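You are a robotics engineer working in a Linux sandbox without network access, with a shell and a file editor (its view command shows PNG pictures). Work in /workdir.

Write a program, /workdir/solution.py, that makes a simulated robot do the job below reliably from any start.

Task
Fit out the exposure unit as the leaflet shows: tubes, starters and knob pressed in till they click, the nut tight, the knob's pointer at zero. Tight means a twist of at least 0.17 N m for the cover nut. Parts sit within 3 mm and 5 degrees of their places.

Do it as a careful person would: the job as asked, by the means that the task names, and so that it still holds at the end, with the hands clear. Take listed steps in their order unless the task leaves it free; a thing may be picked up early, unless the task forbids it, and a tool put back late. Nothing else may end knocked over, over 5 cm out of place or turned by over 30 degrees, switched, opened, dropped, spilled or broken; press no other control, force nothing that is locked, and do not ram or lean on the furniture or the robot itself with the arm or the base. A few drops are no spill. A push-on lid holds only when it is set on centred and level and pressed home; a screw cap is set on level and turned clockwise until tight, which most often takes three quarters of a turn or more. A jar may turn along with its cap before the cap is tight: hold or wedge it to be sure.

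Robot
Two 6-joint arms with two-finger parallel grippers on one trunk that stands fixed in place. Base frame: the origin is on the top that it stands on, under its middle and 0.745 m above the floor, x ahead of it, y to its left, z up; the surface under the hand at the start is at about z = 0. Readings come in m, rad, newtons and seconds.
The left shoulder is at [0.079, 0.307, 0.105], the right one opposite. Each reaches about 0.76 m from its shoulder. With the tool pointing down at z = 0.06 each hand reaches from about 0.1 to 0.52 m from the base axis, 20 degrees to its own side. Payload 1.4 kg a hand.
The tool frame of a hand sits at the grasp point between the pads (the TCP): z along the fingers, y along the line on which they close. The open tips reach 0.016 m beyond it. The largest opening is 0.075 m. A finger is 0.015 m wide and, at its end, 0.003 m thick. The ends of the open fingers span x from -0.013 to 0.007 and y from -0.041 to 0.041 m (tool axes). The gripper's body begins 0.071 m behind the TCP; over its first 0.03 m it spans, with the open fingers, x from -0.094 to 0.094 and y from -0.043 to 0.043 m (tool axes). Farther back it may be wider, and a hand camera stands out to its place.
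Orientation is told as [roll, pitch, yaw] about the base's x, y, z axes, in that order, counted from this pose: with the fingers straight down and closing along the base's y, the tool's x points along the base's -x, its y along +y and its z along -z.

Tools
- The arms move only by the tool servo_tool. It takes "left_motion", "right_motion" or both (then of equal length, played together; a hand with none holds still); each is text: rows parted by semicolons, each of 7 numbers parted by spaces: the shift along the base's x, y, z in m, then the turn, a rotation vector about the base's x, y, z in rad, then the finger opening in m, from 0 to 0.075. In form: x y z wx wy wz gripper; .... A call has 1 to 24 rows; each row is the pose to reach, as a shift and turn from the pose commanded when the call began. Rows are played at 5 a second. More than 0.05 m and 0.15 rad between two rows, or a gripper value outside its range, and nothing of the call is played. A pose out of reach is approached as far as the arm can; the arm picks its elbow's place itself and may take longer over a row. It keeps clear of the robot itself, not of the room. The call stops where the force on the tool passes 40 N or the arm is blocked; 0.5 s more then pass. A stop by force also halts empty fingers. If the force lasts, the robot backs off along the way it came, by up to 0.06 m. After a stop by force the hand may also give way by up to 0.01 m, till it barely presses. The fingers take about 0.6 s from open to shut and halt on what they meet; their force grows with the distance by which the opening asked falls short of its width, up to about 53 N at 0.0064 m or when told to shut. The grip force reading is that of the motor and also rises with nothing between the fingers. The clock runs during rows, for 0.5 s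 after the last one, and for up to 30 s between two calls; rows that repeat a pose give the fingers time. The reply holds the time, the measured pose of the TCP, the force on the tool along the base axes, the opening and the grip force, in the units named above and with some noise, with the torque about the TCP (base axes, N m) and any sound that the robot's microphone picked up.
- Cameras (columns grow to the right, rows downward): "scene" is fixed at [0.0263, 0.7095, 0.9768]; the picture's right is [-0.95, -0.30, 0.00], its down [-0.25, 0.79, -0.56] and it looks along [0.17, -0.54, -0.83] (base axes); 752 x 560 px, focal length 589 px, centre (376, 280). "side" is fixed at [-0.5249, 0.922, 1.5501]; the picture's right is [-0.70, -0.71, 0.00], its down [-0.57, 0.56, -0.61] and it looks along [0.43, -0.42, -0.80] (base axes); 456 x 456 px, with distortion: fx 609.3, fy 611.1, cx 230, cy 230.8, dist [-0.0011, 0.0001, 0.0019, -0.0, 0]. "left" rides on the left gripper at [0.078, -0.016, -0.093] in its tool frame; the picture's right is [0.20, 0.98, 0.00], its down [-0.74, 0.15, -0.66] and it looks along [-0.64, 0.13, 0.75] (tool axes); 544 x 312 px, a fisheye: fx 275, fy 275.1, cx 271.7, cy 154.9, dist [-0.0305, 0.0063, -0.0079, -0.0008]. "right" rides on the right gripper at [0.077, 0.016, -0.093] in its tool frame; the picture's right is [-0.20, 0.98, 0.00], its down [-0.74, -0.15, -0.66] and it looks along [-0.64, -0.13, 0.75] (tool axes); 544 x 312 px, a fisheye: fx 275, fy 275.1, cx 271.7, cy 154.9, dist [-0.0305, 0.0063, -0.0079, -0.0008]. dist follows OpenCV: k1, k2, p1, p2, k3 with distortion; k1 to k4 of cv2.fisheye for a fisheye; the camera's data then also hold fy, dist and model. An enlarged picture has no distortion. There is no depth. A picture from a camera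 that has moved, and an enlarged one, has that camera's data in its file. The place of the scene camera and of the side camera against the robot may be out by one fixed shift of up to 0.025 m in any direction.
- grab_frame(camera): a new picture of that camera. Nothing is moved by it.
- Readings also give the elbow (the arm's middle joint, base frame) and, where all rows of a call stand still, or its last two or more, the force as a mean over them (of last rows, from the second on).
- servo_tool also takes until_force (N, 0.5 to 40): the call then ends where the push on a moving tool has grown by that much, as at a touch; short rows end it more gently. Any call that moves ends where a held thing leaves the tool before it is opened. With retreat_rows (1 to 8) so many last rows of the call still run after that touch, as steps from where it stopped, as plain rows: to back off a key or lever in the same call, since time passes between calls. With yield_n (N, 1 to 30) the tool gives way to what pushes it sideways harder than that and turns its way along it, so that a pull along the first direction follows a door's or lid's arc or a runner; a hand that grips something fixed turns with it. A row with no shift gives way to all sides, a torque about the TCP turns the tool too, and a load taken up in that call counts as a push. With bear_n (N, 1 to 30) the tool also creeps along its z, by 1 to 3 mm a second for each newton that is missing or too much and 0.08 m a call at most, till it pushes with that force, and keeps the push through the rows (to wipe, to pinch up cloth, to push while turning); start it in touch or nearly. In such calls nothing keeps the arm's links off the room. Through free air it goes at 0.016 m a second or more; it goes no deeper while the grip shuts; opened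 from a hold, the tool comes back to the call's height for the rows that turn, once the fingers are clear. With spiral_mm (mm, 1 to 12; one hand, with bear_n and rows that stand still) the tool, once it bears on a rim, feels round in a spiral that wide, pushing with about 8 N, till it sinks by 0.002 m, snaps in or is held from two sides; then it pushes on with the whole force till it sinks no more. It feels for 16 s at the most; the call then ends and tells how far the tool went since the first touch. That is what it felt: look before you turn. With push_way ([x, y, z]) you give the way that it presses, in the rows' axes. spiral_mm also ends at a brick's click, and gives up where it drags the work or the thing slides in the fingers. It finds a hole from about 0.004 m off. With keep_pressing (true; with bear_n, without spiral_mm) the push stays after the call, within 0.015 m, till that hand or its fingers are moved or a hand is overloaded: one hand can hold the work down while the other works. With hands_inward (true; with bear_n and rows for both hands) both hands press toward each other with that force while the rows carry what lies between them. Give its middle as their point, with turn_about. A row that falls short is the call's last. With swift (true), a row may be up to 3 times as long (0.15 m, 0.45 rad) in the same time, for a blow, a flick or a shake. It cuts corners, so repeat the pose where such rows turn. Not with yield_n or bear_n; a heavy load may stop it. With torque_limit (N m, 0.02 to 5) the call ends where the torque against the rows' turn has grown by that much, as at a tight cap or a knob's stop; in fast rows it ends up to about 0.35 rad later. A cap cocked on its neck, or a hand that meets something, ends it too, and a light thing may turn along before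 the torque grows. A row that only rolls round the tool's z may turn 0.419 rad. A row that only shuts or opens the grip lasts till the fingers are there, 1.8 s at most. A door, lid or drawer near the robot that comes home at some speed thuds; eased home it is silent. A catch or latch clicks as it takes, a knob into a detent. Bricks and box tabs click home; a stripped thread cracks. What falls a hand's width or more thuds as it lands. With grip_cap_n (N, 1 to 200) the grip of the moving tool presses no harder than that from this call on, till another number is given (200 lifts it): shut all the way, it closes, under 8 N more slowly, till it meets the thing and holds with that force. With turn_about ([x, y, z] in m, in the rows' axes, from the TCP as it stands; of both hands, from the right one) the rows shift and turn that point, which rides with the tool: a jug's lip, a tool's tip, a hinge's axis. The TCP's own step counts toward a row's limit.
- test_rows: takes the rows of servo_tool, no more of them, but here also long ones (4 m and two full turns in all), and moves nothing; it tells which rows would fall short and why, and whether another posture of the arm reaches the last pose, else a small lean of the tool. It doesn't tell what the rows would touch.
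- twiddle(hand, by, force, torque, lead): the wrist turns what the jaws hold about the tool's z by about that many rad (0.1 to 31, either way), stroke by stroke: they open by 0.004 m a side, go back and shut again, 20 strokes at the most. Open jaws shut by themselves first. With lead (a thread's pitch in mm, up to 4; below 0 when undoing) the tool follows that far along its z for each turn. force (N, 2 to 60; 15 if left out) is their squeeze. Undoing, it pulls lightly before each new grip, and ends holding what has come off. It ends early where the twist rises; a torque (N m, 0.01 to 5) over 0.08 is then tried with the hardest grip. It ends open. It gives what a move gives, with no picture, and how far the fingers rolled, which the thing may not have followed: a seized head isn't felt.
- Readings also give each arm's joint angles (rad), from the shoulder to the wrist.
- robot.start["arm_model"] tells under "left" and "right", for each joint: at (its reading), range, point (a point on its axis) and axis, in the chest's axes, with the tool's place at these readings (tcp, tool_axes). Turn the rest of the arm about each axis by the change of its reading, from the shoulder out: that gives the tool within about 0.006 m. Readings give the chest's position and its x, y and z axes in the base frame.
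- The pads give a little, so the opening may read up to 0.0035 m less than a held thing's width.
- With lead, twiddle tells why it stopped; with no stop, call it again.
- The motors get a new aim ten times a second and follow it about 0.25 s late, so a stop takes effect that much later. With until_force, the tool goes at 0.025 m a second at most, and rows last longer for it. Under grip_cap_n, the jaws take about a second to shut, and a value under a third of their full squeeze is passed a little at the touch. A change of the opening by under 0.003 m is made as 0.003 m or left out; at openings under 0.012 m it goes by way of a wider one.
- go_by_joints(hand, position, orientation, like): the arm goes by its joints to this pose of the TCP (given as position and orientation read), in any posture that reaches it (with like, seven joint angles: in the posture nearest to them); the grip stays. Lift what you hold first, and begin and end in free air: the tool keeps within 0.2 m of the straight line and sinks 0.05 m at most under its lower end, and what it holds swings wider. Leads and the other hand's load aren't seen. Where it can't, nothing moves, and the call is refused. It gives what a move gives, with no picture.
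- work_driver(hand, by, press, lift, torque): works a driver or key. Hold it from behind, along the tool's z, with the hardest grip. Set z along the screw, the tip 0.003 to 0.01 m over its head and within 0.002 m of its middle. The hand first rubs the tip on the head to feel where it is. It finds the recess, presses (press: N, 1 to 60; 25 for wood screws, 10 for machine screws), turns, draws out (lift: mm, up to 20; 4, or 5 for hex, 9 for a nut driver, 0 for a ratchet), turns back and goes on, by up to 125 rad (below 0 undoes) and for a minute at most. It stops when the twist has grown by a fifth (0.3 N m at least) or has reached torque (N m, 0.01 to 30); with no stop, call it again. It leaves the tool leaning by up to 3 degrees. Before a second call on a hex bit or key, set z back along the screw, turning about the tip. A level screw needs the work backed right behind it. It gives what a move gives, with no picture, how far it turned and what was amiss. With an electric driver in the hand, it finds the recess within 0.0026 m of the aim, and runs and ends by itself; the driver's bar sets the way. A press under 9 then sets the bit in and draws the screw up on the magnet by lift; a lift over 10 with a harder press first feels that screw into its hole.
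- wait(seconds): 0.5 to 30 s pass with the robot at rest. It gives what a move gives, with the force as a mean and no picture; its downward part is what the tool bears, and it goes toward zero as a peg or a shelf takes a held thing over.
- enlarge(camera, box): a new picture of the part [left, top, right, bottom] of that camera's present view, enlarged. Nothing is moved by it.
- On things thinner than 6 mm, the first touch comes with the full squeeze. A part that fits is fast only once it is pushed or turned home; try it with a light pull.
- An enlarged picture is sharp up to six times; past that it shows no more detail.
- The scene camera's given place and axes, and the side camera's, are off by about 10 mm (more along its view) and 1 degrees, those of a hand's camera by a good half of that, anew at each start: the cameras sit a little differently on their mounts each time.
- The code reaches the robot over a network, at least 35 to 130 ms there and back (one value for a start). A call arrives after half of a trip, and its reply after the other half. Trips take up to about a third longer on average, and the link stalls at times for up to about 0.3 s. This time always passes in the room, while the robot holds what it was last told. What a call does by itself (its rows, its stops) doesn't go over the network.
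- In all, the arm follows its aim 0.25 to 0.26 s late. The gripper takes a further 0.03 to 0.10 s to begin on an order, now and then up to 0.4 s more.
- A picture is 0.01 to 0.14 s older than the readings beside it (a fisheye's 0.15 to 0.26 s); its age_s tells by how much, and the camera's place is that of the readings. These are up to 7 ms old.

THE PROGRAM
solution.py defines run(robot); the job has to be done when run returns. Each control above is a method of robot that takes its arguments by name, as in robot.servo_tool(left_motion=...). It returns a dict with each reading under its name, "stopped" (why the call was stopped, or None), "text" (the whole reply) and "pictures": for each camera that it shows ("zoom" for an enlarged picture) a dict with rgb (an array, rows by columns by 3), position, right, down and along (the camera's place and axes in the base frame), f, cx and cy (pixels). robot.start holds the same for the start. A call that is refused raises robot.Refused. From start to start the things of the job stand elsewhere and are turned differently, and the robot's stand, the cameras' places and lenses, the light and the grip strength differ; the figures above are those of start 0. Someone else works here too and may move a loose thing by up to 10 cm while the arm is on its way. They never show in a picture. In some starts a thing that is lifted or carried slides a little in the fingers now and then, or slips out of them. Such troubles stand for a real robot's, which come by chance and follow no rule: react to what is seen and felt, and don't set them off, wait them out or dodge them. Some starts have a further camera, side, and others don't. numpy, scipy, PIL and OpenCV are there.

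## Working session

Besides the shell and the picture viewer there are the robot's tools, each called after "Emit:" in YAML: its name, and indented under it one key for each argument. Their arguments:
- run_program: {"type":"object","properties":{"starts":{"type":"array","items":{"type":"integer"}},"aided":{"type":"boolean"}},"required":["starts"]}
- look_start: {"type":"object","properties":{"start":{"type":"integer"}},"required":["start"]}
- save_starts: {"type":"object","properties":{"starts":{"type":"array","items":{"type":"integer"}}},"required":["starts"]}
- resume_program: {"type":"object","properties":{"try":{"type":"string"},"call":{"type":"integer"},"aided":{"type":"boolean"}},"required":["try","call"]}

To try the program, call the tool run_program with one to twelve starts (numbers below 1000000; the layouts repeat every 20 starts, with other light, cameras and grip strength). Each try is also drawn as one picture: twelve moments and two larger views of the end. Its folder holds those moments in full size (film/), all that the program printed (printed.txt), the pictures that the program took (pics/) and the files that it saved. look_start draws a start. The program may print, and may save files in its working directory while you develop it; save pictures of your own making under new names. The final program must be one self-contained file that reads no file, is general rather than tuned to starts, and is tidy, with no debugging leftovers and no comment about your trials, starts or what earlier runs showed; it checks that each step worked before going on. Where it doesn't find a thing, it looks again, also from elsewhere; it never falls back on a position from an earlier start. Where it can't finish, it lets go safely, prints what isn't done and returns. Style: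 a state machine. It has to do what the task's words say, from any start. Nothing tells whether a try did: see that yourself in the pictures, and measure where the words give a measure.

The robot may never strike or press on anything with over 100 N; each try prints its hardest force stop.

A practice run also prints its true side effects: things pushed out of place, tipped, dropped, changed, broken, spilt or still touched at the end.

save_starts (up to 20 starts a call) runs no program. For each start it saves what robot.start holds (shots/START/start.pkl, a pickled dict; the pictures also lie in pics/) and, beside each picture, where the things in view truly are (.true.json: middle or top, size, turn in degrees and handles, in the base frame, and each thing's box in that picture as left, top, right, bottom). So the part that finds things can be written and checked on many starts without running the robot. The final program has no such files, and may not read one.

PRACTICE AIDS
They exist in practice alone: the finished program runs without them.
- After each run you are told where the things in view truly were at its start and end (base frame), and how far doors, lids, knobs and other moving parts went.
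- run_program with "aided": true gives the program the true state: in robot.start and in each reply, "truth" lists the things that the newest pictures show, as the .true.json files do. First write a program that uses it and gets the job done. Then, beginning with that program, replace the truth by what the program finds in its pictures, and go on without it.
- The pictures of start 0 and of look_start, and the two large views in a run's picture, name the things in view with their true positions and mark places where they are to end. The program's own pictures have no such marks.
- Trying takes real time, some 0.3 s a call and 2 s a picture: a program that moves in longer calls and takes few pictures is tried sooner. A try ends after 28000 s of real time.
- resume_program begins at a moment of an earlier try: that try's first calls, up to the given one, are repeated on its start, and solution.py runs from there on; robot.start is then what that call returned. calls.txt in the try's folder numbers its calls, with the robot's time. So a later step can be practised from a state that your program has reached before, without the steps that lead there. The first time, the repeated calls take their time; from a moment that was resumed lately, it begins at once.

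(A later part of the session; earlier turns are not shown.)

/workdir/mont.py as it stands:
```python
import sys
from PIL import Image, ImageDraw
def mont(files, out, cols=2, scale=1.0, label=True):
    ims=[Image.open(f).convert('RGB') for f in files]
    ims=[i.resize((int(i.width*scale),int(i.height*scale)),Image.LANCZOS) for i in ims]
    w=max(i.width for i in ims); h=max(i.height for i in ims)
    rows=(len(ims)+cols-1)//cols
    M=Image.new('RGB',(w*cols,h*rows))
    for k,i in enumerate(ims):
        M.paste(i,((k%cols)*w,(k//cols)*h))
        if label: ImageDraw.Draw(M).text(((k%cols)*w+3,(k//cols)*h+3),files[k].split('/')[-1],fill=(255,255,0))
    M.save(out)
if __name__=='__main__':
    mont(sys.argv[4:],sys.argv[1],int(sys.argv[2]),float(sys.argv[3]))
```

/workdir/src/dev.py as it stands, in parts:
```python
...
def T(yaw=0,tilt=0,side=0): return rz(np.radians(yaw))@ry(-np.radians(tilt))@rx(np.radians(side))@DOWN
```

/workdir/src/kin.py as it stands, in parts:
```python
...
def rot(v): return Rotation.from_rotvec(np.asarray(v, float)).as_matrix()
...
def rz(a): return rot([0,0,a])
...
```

View /workdir/pics/m.png

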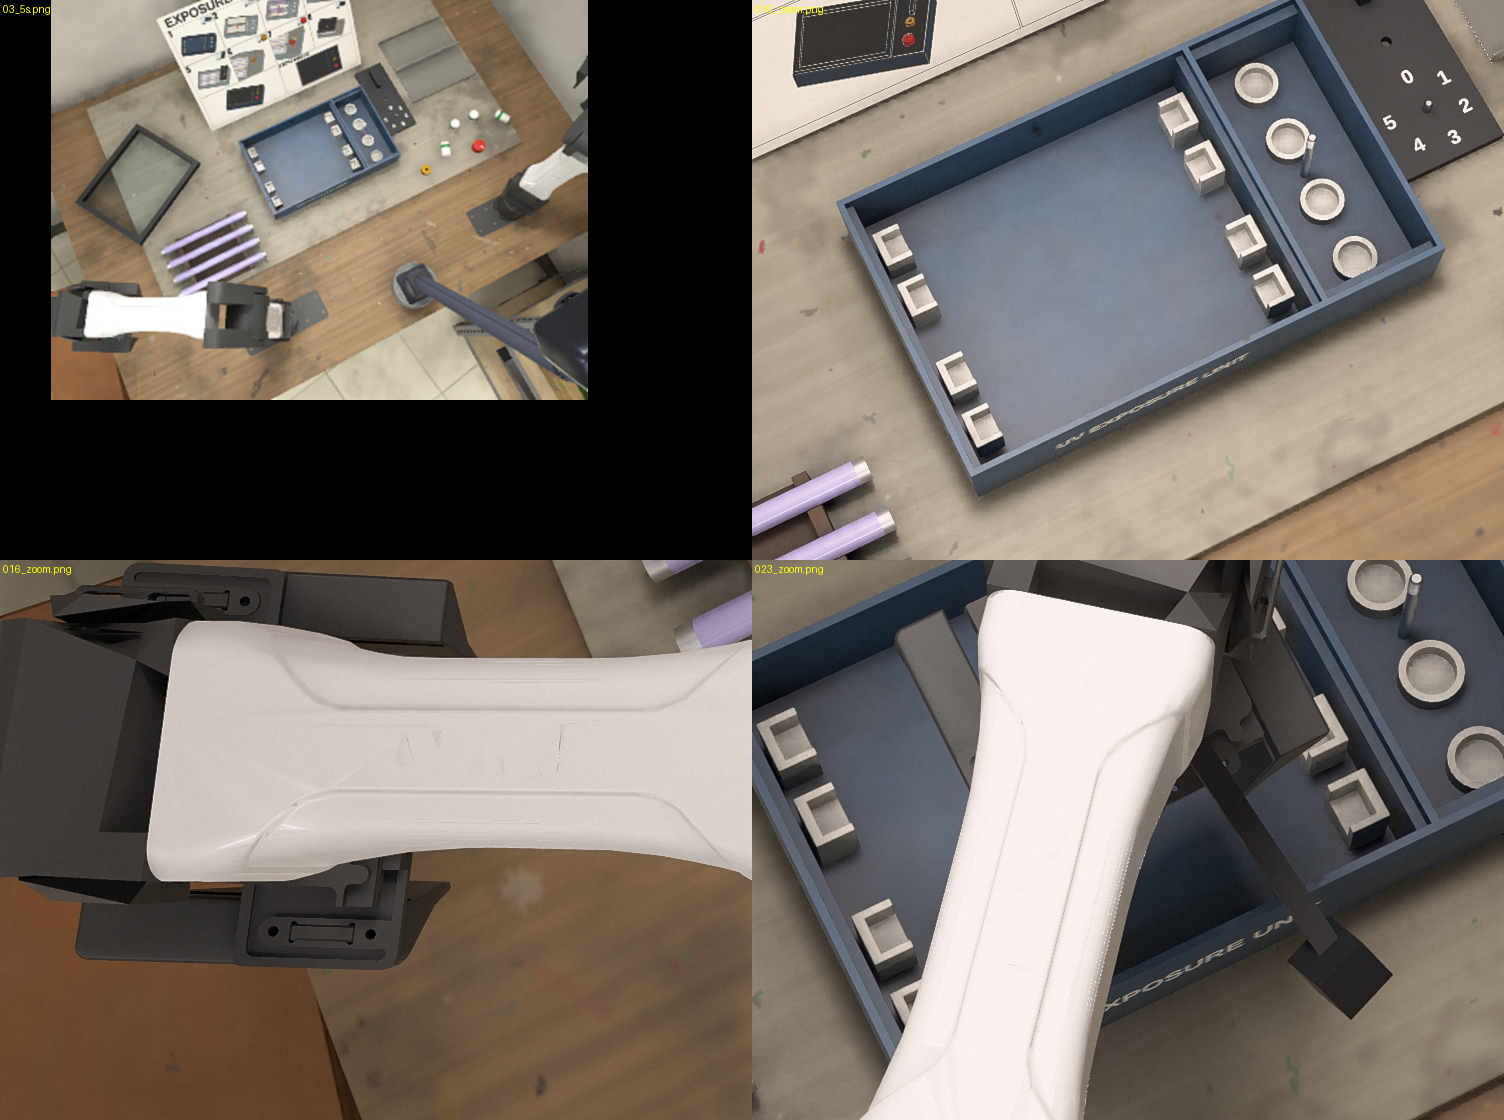

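View /workdir/pics/m2.png

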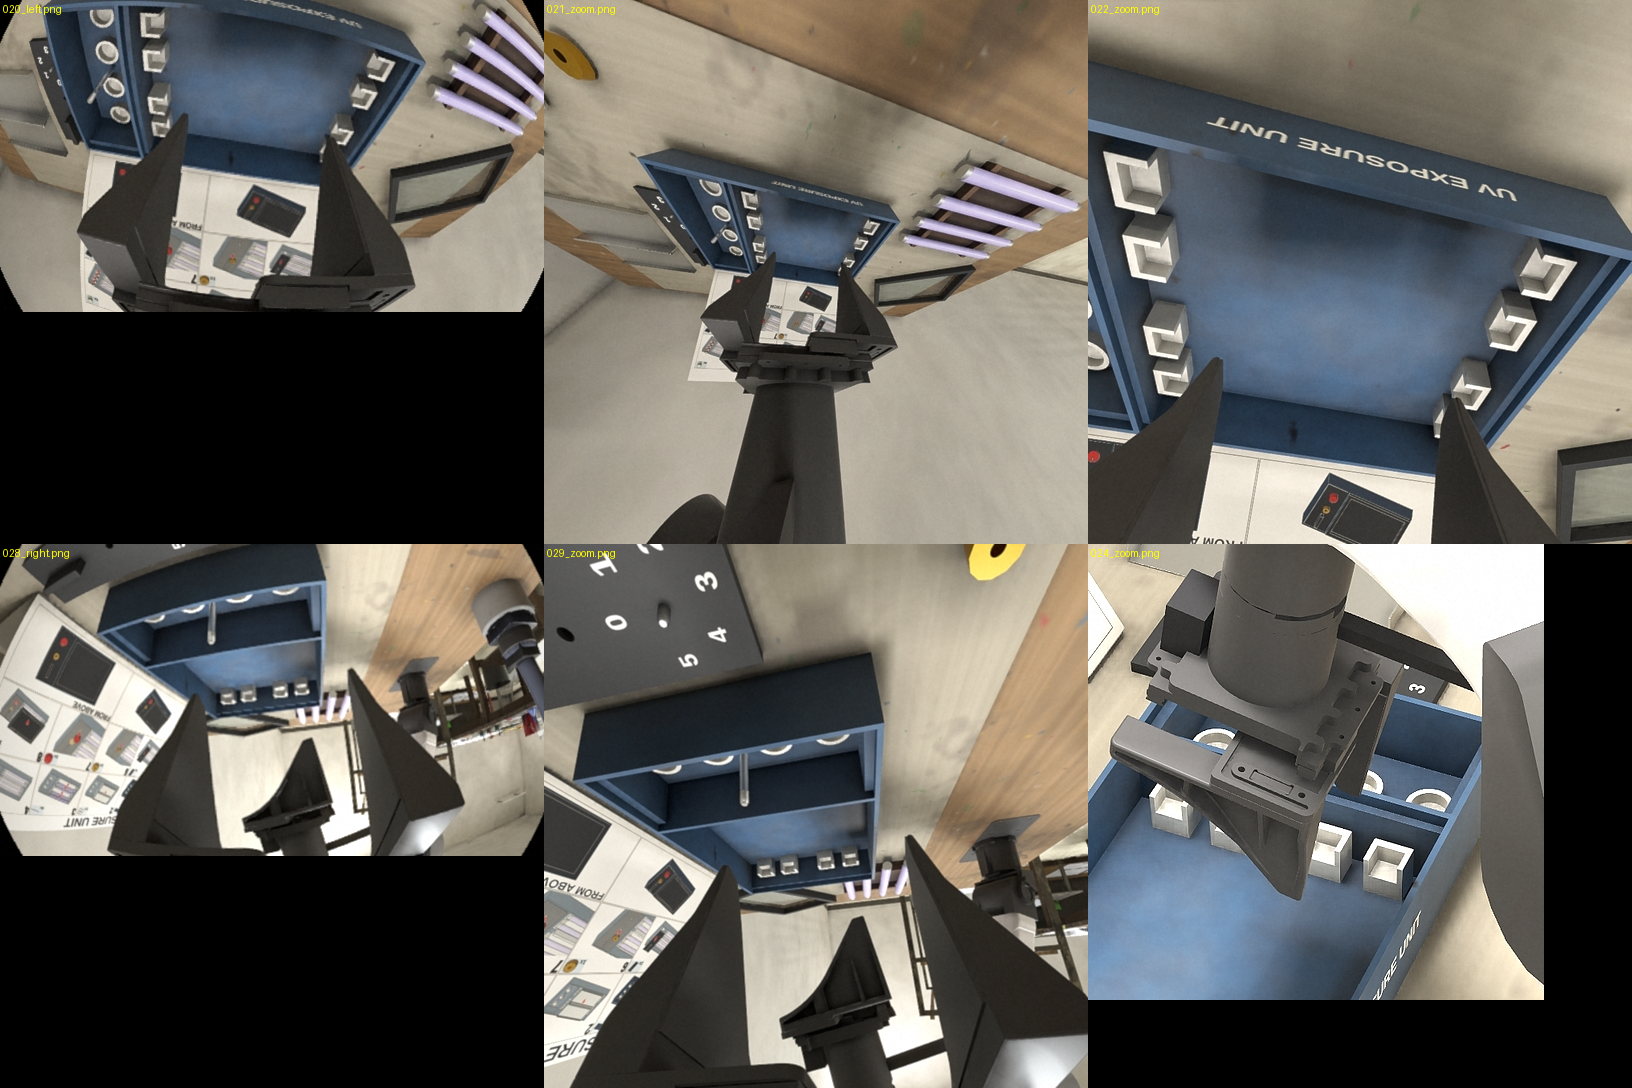

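```bash
cd /workdir; R=runs/003_start10; python3 mont.py pics/m.png 2 1 $R/pics/00[4679]_zoom.png;  python3 mont.py pics/m2.png 2 1 $R/pics/01[1234]_zoom.png
```

```text
(no output)
```

View /workdir/pics/m.png

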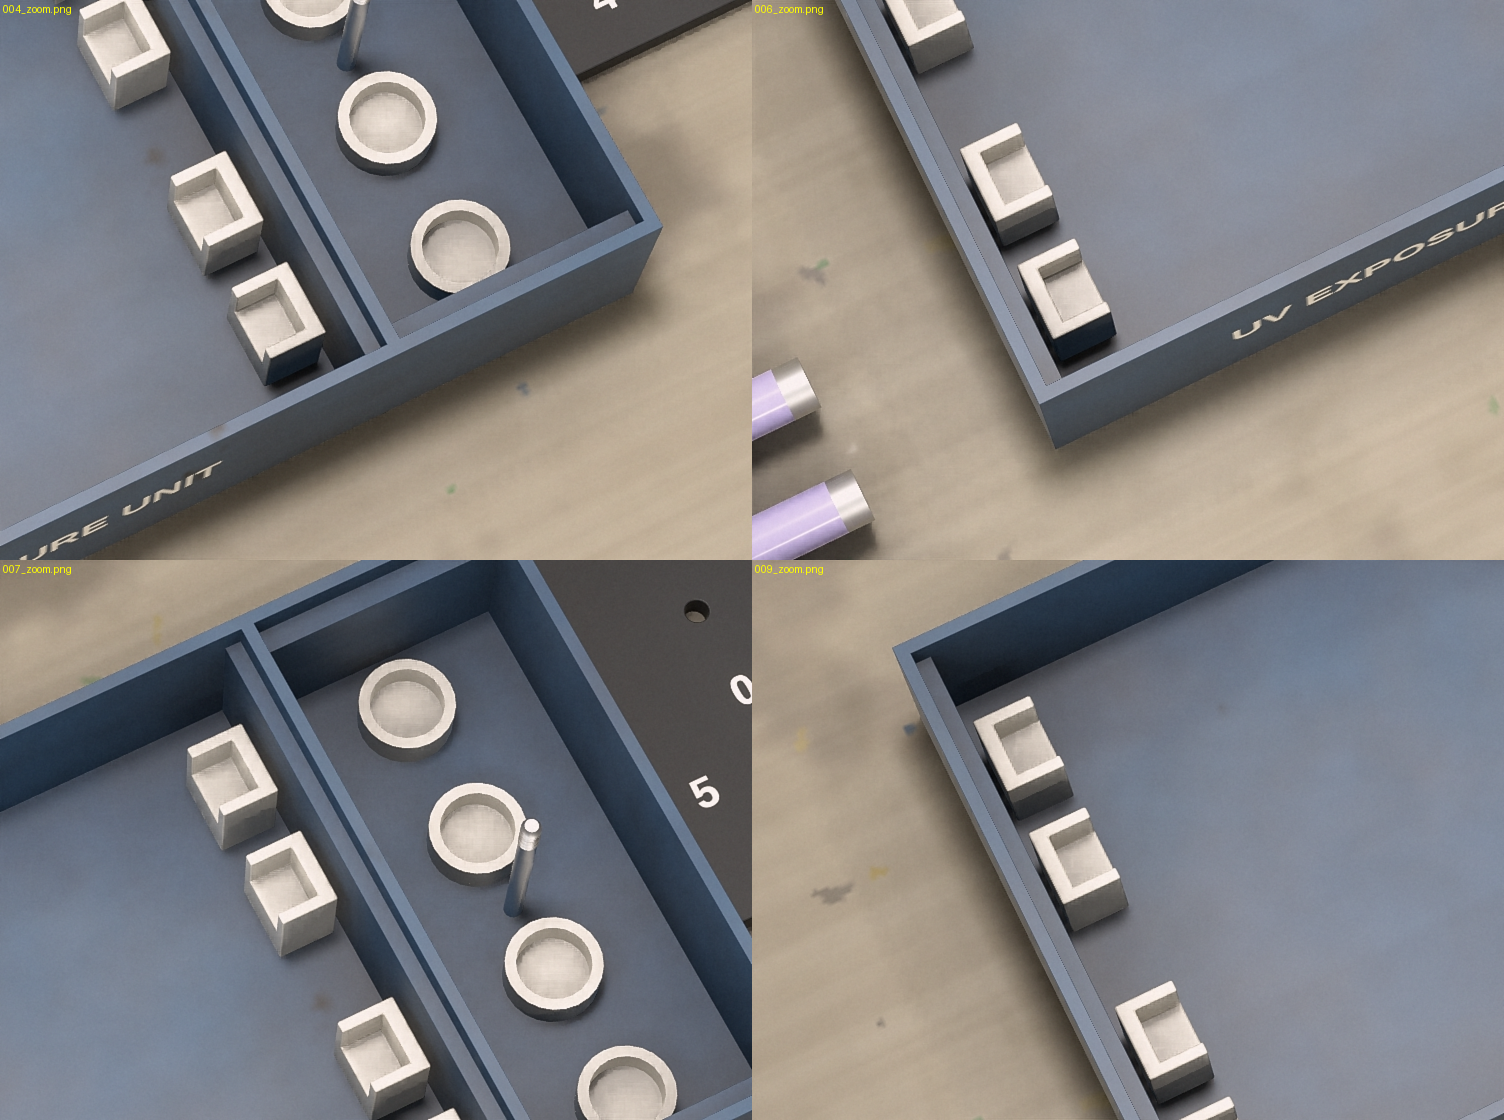

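View /workdir/pics/m2.png

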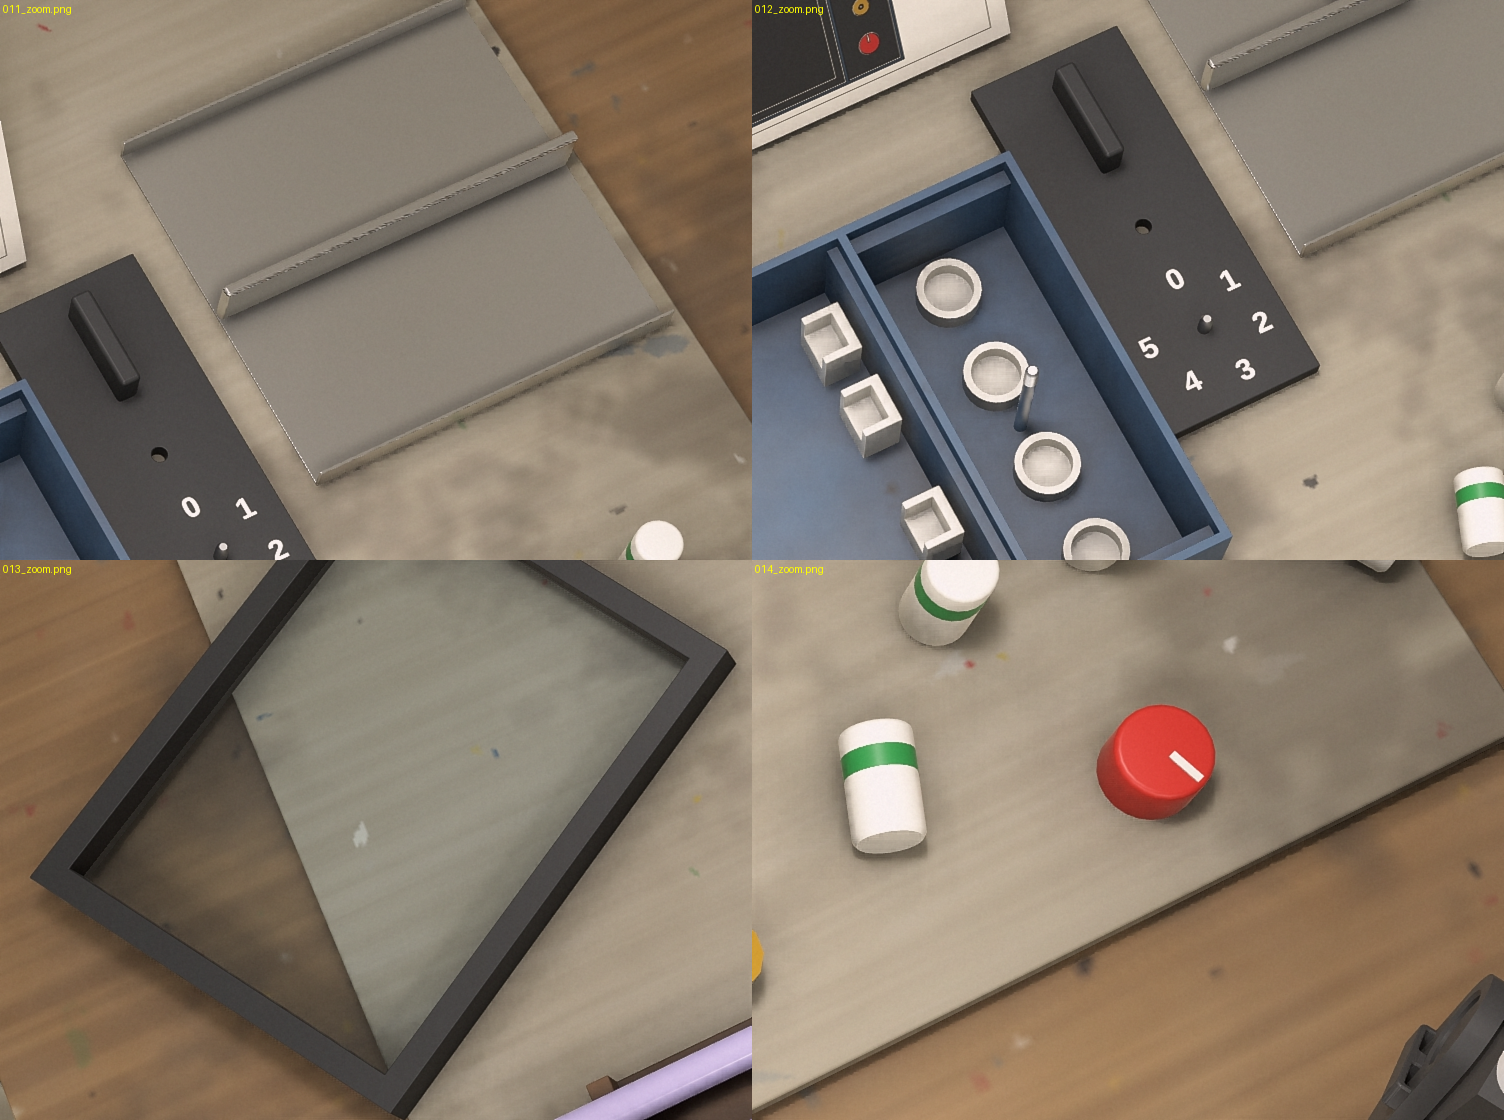

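```bash
cd /workdir
cat > /tmp/pnp.py <<'EOF'
import sys; sys.path.insert(0,'/workdir/src')
from kin import *
import json, cv2
from scipy.optimize import least_squares
np.set_printoptions(precision=4,suppress=True)
def cam(f):
    j=json.load(open(f+'.json')); return np.array(j['position']),np.array([j['right'],j['down'],j['along']]).T,j['f'],j['cx'],j['cy']
R='/workdir/runs/003_start10/pics/'
U=np.array([0.38,0.05,0.009])
obs=[('004',(662,226),(-.1,-.165,.066)),('004',(633,292),(-.1,-.165,0)),('006',(1039-752,404),(-.1,.165,.066)),('006',(1055-752,449),(-.1,.165,0)),('009',(892-752,648-560),(.1,.165,.066)),('012',(1010-752,151),(.1,-.165,.066))]
def proj(n,X,x):
    p,Rc,f,cx,cy=cam(R+n+'_zoom'); c=(X-p-x[:3])@(rot(x[3:])@Rc); return np.array([f*c[0]/c[2]+cx,f*c[1]/c[2]+cy])
s=least_squares(lambda x:np.r_[np.concatenate([proj(n,U+np.array(X),x)-uv for n,uv,X in obs]),x[:3]/0.02],np.zeros(6)); print(s.x,s.fun)
def back(n,uv,z):
    p,Rc,f,cx,cy=cam(R+n+'_zoom'); d=rot(s.x[3:])@Rc@np.array([(uv[0]-cx)/f,(uv[1]-cy)/f,1]); p=p+s.x[:3]-U; return p+d*(z-p[2])/d[2]
def height(n,top,bot,zt=None,zb=None):
    if zb is not None:
        B=back(n,bot,zb); zs=np.arange(0,0.1,0.0002); z=zs[np.argmin([np.linalg.norm(back(n,top,z)[:2]-B[:2]) for z in zs])]; return B,z
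    B=back(n,top,zt); zs=np.arange(-0.01,0.1,0.0002); z=zs[np.argmin([np.linalg.norm(back(n,bot,z)[:2]-B[:2]) for z in zs])]; return B,z
print('inner corner',back('009',(911-752,655-560),.066), back('004',(643,222),.066))
print('floor',height('007',(0,0),(489,613-560),zt=.066) if 0 else '', [back('007',(489,613-560),z) for z in (0.003,0.004,0.005,0.006)])
print('divider',back('007',(243,630-560),.066),back('007',(255,625-560),.066))
print('ledge', [back('007',(227,649-560),z) for z in (0.054,0.056,0.058,0.06)])
print('cover ledge',[back('007',(273,653-560),z) for z in (0.056,0.058,0.06,0.062)])
print('holder',height('007',(277,792-560),(275,818-560),zb=0.004),height('004',(262,220),(260,246),zb=0.004))
for uv in ((241,725),(277,792),(188,751),(224,819),(301,832),(336,899),(246,859),(283,926)): print(back('007',(uv[0],uv[1]-560),0.03))
for uv in ((1031,698),(975,722),(1007,789),(1063,764),(1087,809),(1030,835),(1062,902),(1118,876)): print(back('009',(uv[0]-752,uv[1]-560),0.03))
print('sock',[back('007',(u,v-560),0.014) for u,v in ((407,704),(477,828),(554,963),(359,704),(371,704))])
print('stud',height('007',(531,826-560),(512,910-560),zb=0.004))
print('cover',[back('012',(u-752,v),0.005)-np.array([0.06,-0.217,0]) for u,v in ((1117,26),(971,92),(1319,366),(1143,226),(1204,326),(1175,279))])
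print('handle',[back('012',(u-752,v),0.026)-np.array([0.06,-0.217,0]) for u,v in ((1073,62),(1053,71),(1124,152),(1104,161))])
print('shaft',height('012',(1207-752,319),(1204-752,328),zb=0.005))
print('refl',[back('011',uv,z)-np.array([0.111,-0.369,0]) for uv,z in (((318,483),0),((672,318),0),((316,472),0.01),((225,289),0.024),((577,133),0.024),((122,155),0),((125,143),0.012))])
Rp=rz(np.radians(-59))
print('pane',[Rp.T@(back('013',(u,v-560),0.018)-np.array([0.128,0.419,0])) for u,v in ((31,877),(71,872),(728,649),(689,658),(391,1073),(398,1110))])
EOF
python3 /tmp/pnp.py
```

```text
[-0.0011 -0.0173  0.0161  0.027   0.0211  0.0139] [-0.5227 -1.9533 -4.0139  5.7211 -2.562  -0.0759  5.4803  2.7762  1.333
 -1.8467  0.5011 -6.6002 -0.0536 -0.8643  0.8031]
inner corner [0.0953 0.1616 0.066 ] [-0.0972 -0.1607  0.066 ]
floor  [array([ 0.0913, -0.162 ,  0.003 ]), array([ 0.0909, -0.1617,  0.004 ]), array([ 0.0905, -0.1614,  0.005 ]), array([ 0.0901, -0.1611,  0.006 ])]
divider [ 0.0938 -0.0784  0.066 ] [ 0.0936 -0.0822  0.066 ]
ledge [array([ 0.0956, -0.0742,  0.054 ]), array([ 0.0947, -0.0738,  0.056 ]), array([ 0.0939, -0.0733,  0.058 ]), array([ 0.0931, -0.0729,  0.06  ])]
cover ledge [array([ 0.0876, -0.0852,  0.056 ]), array([ 0.0867, -0.0847,  0.058 ]), array([ 0.0859, -0.0843,  0.06  ]), array([ 0.0851, -0.0838,  0.062 ])]
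holder (array([ 0.0604, -0.073 ,  0.004 ]), np.float64(0.0238)) (array([-0.0377, -0.0739,  0.004 ]), np.float64(0.027))
[ 0.0818 -0.072   0.03  ]
[ 0.0579 -0.072   0.03  ]
[ 0.0814 -0.0543  0.03  ]
[ 0.0573 -0.0541  0.03  ]
[ 0.0434 -0.0726  0.03  ]
[ 0.02   -0.0722  0.03  ]
[ 0.0431 -0.0542  0.03  ]
[ 0.0195 -0.0545  0.03  ]
[0.0824 0.1356 0.03  ]
[0.083  0.1533 0.03  ]
[0.0601 0.1535 0.03  ]
[0.0597 0.1357 0.03  ]
[0.044  0.1352 0.03  ]
[0.0443 0.1533 0.03  ]
[0.0216 0.1535 0.03  ]
[0.0215 0.1357 0.03  ]
sock [array([ 0.0717, -0.1231,  0.014 ]), array([ 0.0267, -0.1235,  0.014 ]), array([-0.0216, -0.1241,  0.014 ]), array([ 0.0782, -0.1102,  0.014 ]), array([ 0.0765, -0.1134,  0.014 ])]
stud (array([ 0.0019, -0.1232,  0.004 ]), np.float64(0.0692))
cover [array([ 0.0968, -0.038 ,  0.005 ]), array([0.0975, 0.0378, 0.005 ]), array([-0.0929, -0.0394,  0.005 ]), array([ 0.0027, -0.0012,  0.005 ]), array([-0.0528, -0.0026,  0.005 ]), array([-0.0268, -0.0018,  0.005 ])]
handle [array([ 0.0804, -0.0042,  0.026 ]), array([0.0805, 0.006 , 0.026 ]), array([ 0.0306, -0.0038,  0.026 ]), array([0.0308, 0.0063, 0.026 ])]
shaft (array([ 0.0064, -0.2191,  0.005 ]), np.float64(0.015000000000000001))
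refl [array([-0.0916,  0.0914,  0.    ]), array([-0.0928, -0.094 ,  0.    ]), array([-0.0898,  0.0934,  0.01  ]), array([0.0029, 0.0918, 0.024 ]), array([-0.0005, -0.0902,  0.024 ]), array([0.0959, 0.0925, 0.    ]), array([0.0948, 0.0929, 0.012 ])]
pane [array([-0.1254,  0.1054,  0.018 ]), array([-0.1143,  0.0922,  0.018 ]), array([ 0.1194, -0.0884,  0.018 ]), array([ 0.1069, -0.0764,  0.018 ]), array([-0.1095, -0.0784,  0.018 ]), array([-0.1204, -0.0905,  0.018 ])]
```

```bash
cd /workdir; python3 - <<'EOF'
s=open('/tmp/pnp.py').read()
s=s.replace("proj(n,U+np.array(X),x)-uv","proj(n,U+np.array(X)*[1,1,x[6]/.066],x[:6])-uv").replace("np.zeros(6)); print(s.x,s.fun)","np.r_[np.zeros(6),0.06]); print(s.x,s.fun); H=s.x[6]; s.x=s.x[:6]")
a,b=s.split("print('inner corner'")
b=b.replace(".066","H").replace("(0.054,0.056,0.058,0.06)","H-np.array([.012,.01,.008,.006])").replace("(0.056,0.058,0.06,0.062)","H-np.array([.008,.006,.005,.004])")
exec(a+"print('inner corner'"+b)
EOF
```

```text
[-0.0156  0.0118 -0.0066  0.0018  0.0061  0.009   0.0544] [ 0.6209  0.4718 -0.1764 -0.0225 -0.4991  0.0573  0.4361 -0.2287  0.2508
 -0.0511 -0.9582 -0.3386 -0.7783  0.5915 -0.3316]
inner corner [0.0957 0.1611 0.0544] [-0.0964 -0.1608  0.0544]
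floor  [array([ 0.0896, -0.1618,  0.003 ]), array([ 0.0892, -0.1615,  0.004 ]), array([ 0.0888, -0.1612,  0.005 ]), array([ 0.0884, -0.1609,  0.006 ])]
divider [ 0.0956 -0.0795  0.0544] [ 0.0955 -0.0833  0.0544]
ledge [array([ 0.0975, -0.0755,  0.0424]), array([ 0.0966, -0.075 ,  0.0444]), array([ 0.0958, -0.0745,  0.0464]), array([ 0.0949, -0.0741,  0.0484])]
cover ledge [array([ 0.0886, -0.086 ,  0.0464]), array([ 0.0878, -0.0855,  0.0484]), array([ 0.0873, -0.0852,  0.0494]), array([ 0.0869, -0.085 ,  0.0504])]
holder (array([ 0.0583, -0.0726,  0.004 ]), np.float64(0.022600000000000002)) (array([-0.0394, -0.0727,  0.004 ]), np.float64(0.025))
[ 0.0792 -0.0711  0.03  ]
[ 0.0554 -0.0708  0.03  ]
[ 0.0788 -0.0534  0.03  ]
[ 0.0547 -0.0531  0.03  ]
[ 0.0409 -0.0713  0.03  ]
[ 0.0176 -0.0708  0.03  ]
[ 0.0405 -0.0531  0.03  ]
[ 0.017  -0.0531  0.03  ]
[0.0787 0.1349 0.03  ]
[0.0792 0.1524 0.03  ]
[0.0564 0.1527 0.03  ]
[0.0562 0.1352 0.03  ]
[0.0406 0.1347 0.03  ]
[0.0408 0.1526 0.03  ]
[0.0183 0.1529 0.03  ]
[0.0183 0.1354 0.03  ]
sock [array([ 0.0697, -0.1224,  0.014 ]), array([ 0.0247, -0.1224,  0.014 ]), array([-0.0234, -0.1226,  0.014 ]), array([ 0.0761, -0.1096,  0.014 ]), array([ 0.0745, -0.1128,  0.014 ])]
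stud (array([ 0.0003, -0.1222,  0.004 ]), np.float64(0.0648))
cover [array([ 0.0959, -0.0388,  0.005 ]), array([0.096 , 0.0374, 0.005 ]), array([-0.0941, -0.0381,  0.005 ]), array([ 0.0013, -0.0008,  0.005 ]), array([-0.0541, -0.0016,  0.005 ]), array([-0.0281, -0.0011,  0.005 ])]
handle [array([ 0.0788, -0.004 ,  0.026 ]), array([0.0789, 0.0062, 0.026 ]), array([ 0.0289, -0.0031,  0.026 ]), array([0.029, 0.007, 0.026])]
shaft (array([ 0.005 , -0.2182,  0.005 ]), np.float64(0.014400000000000001))
refl [array([-0.0927,  0.0919,  0.    ]), array([-0.0932, -0.0952,  0.    ]), array([-0.0911,  0.0941,  0.01  ]), array([0.0016, 0.0919, 0.024 ]), array([-0.0007, -0.092 ,  0.024 ]), array([0.0954, 0.091 , 0.    ]), array([0.0941, 0.0917, 0.012 ])]
pane [array([-0.1198,  0.0941,  0.018 ]), array([-0.1091,  0.0812,  0.018 ]), array([ 0.1198, -0.0938,  0.018 ]), array([ 0.1075, -0.0821,  0.018 ]), array([-0.1052, -0.0856,  0.018 ]), array([-0.1159, -0.0976,  0.018 ])]
```

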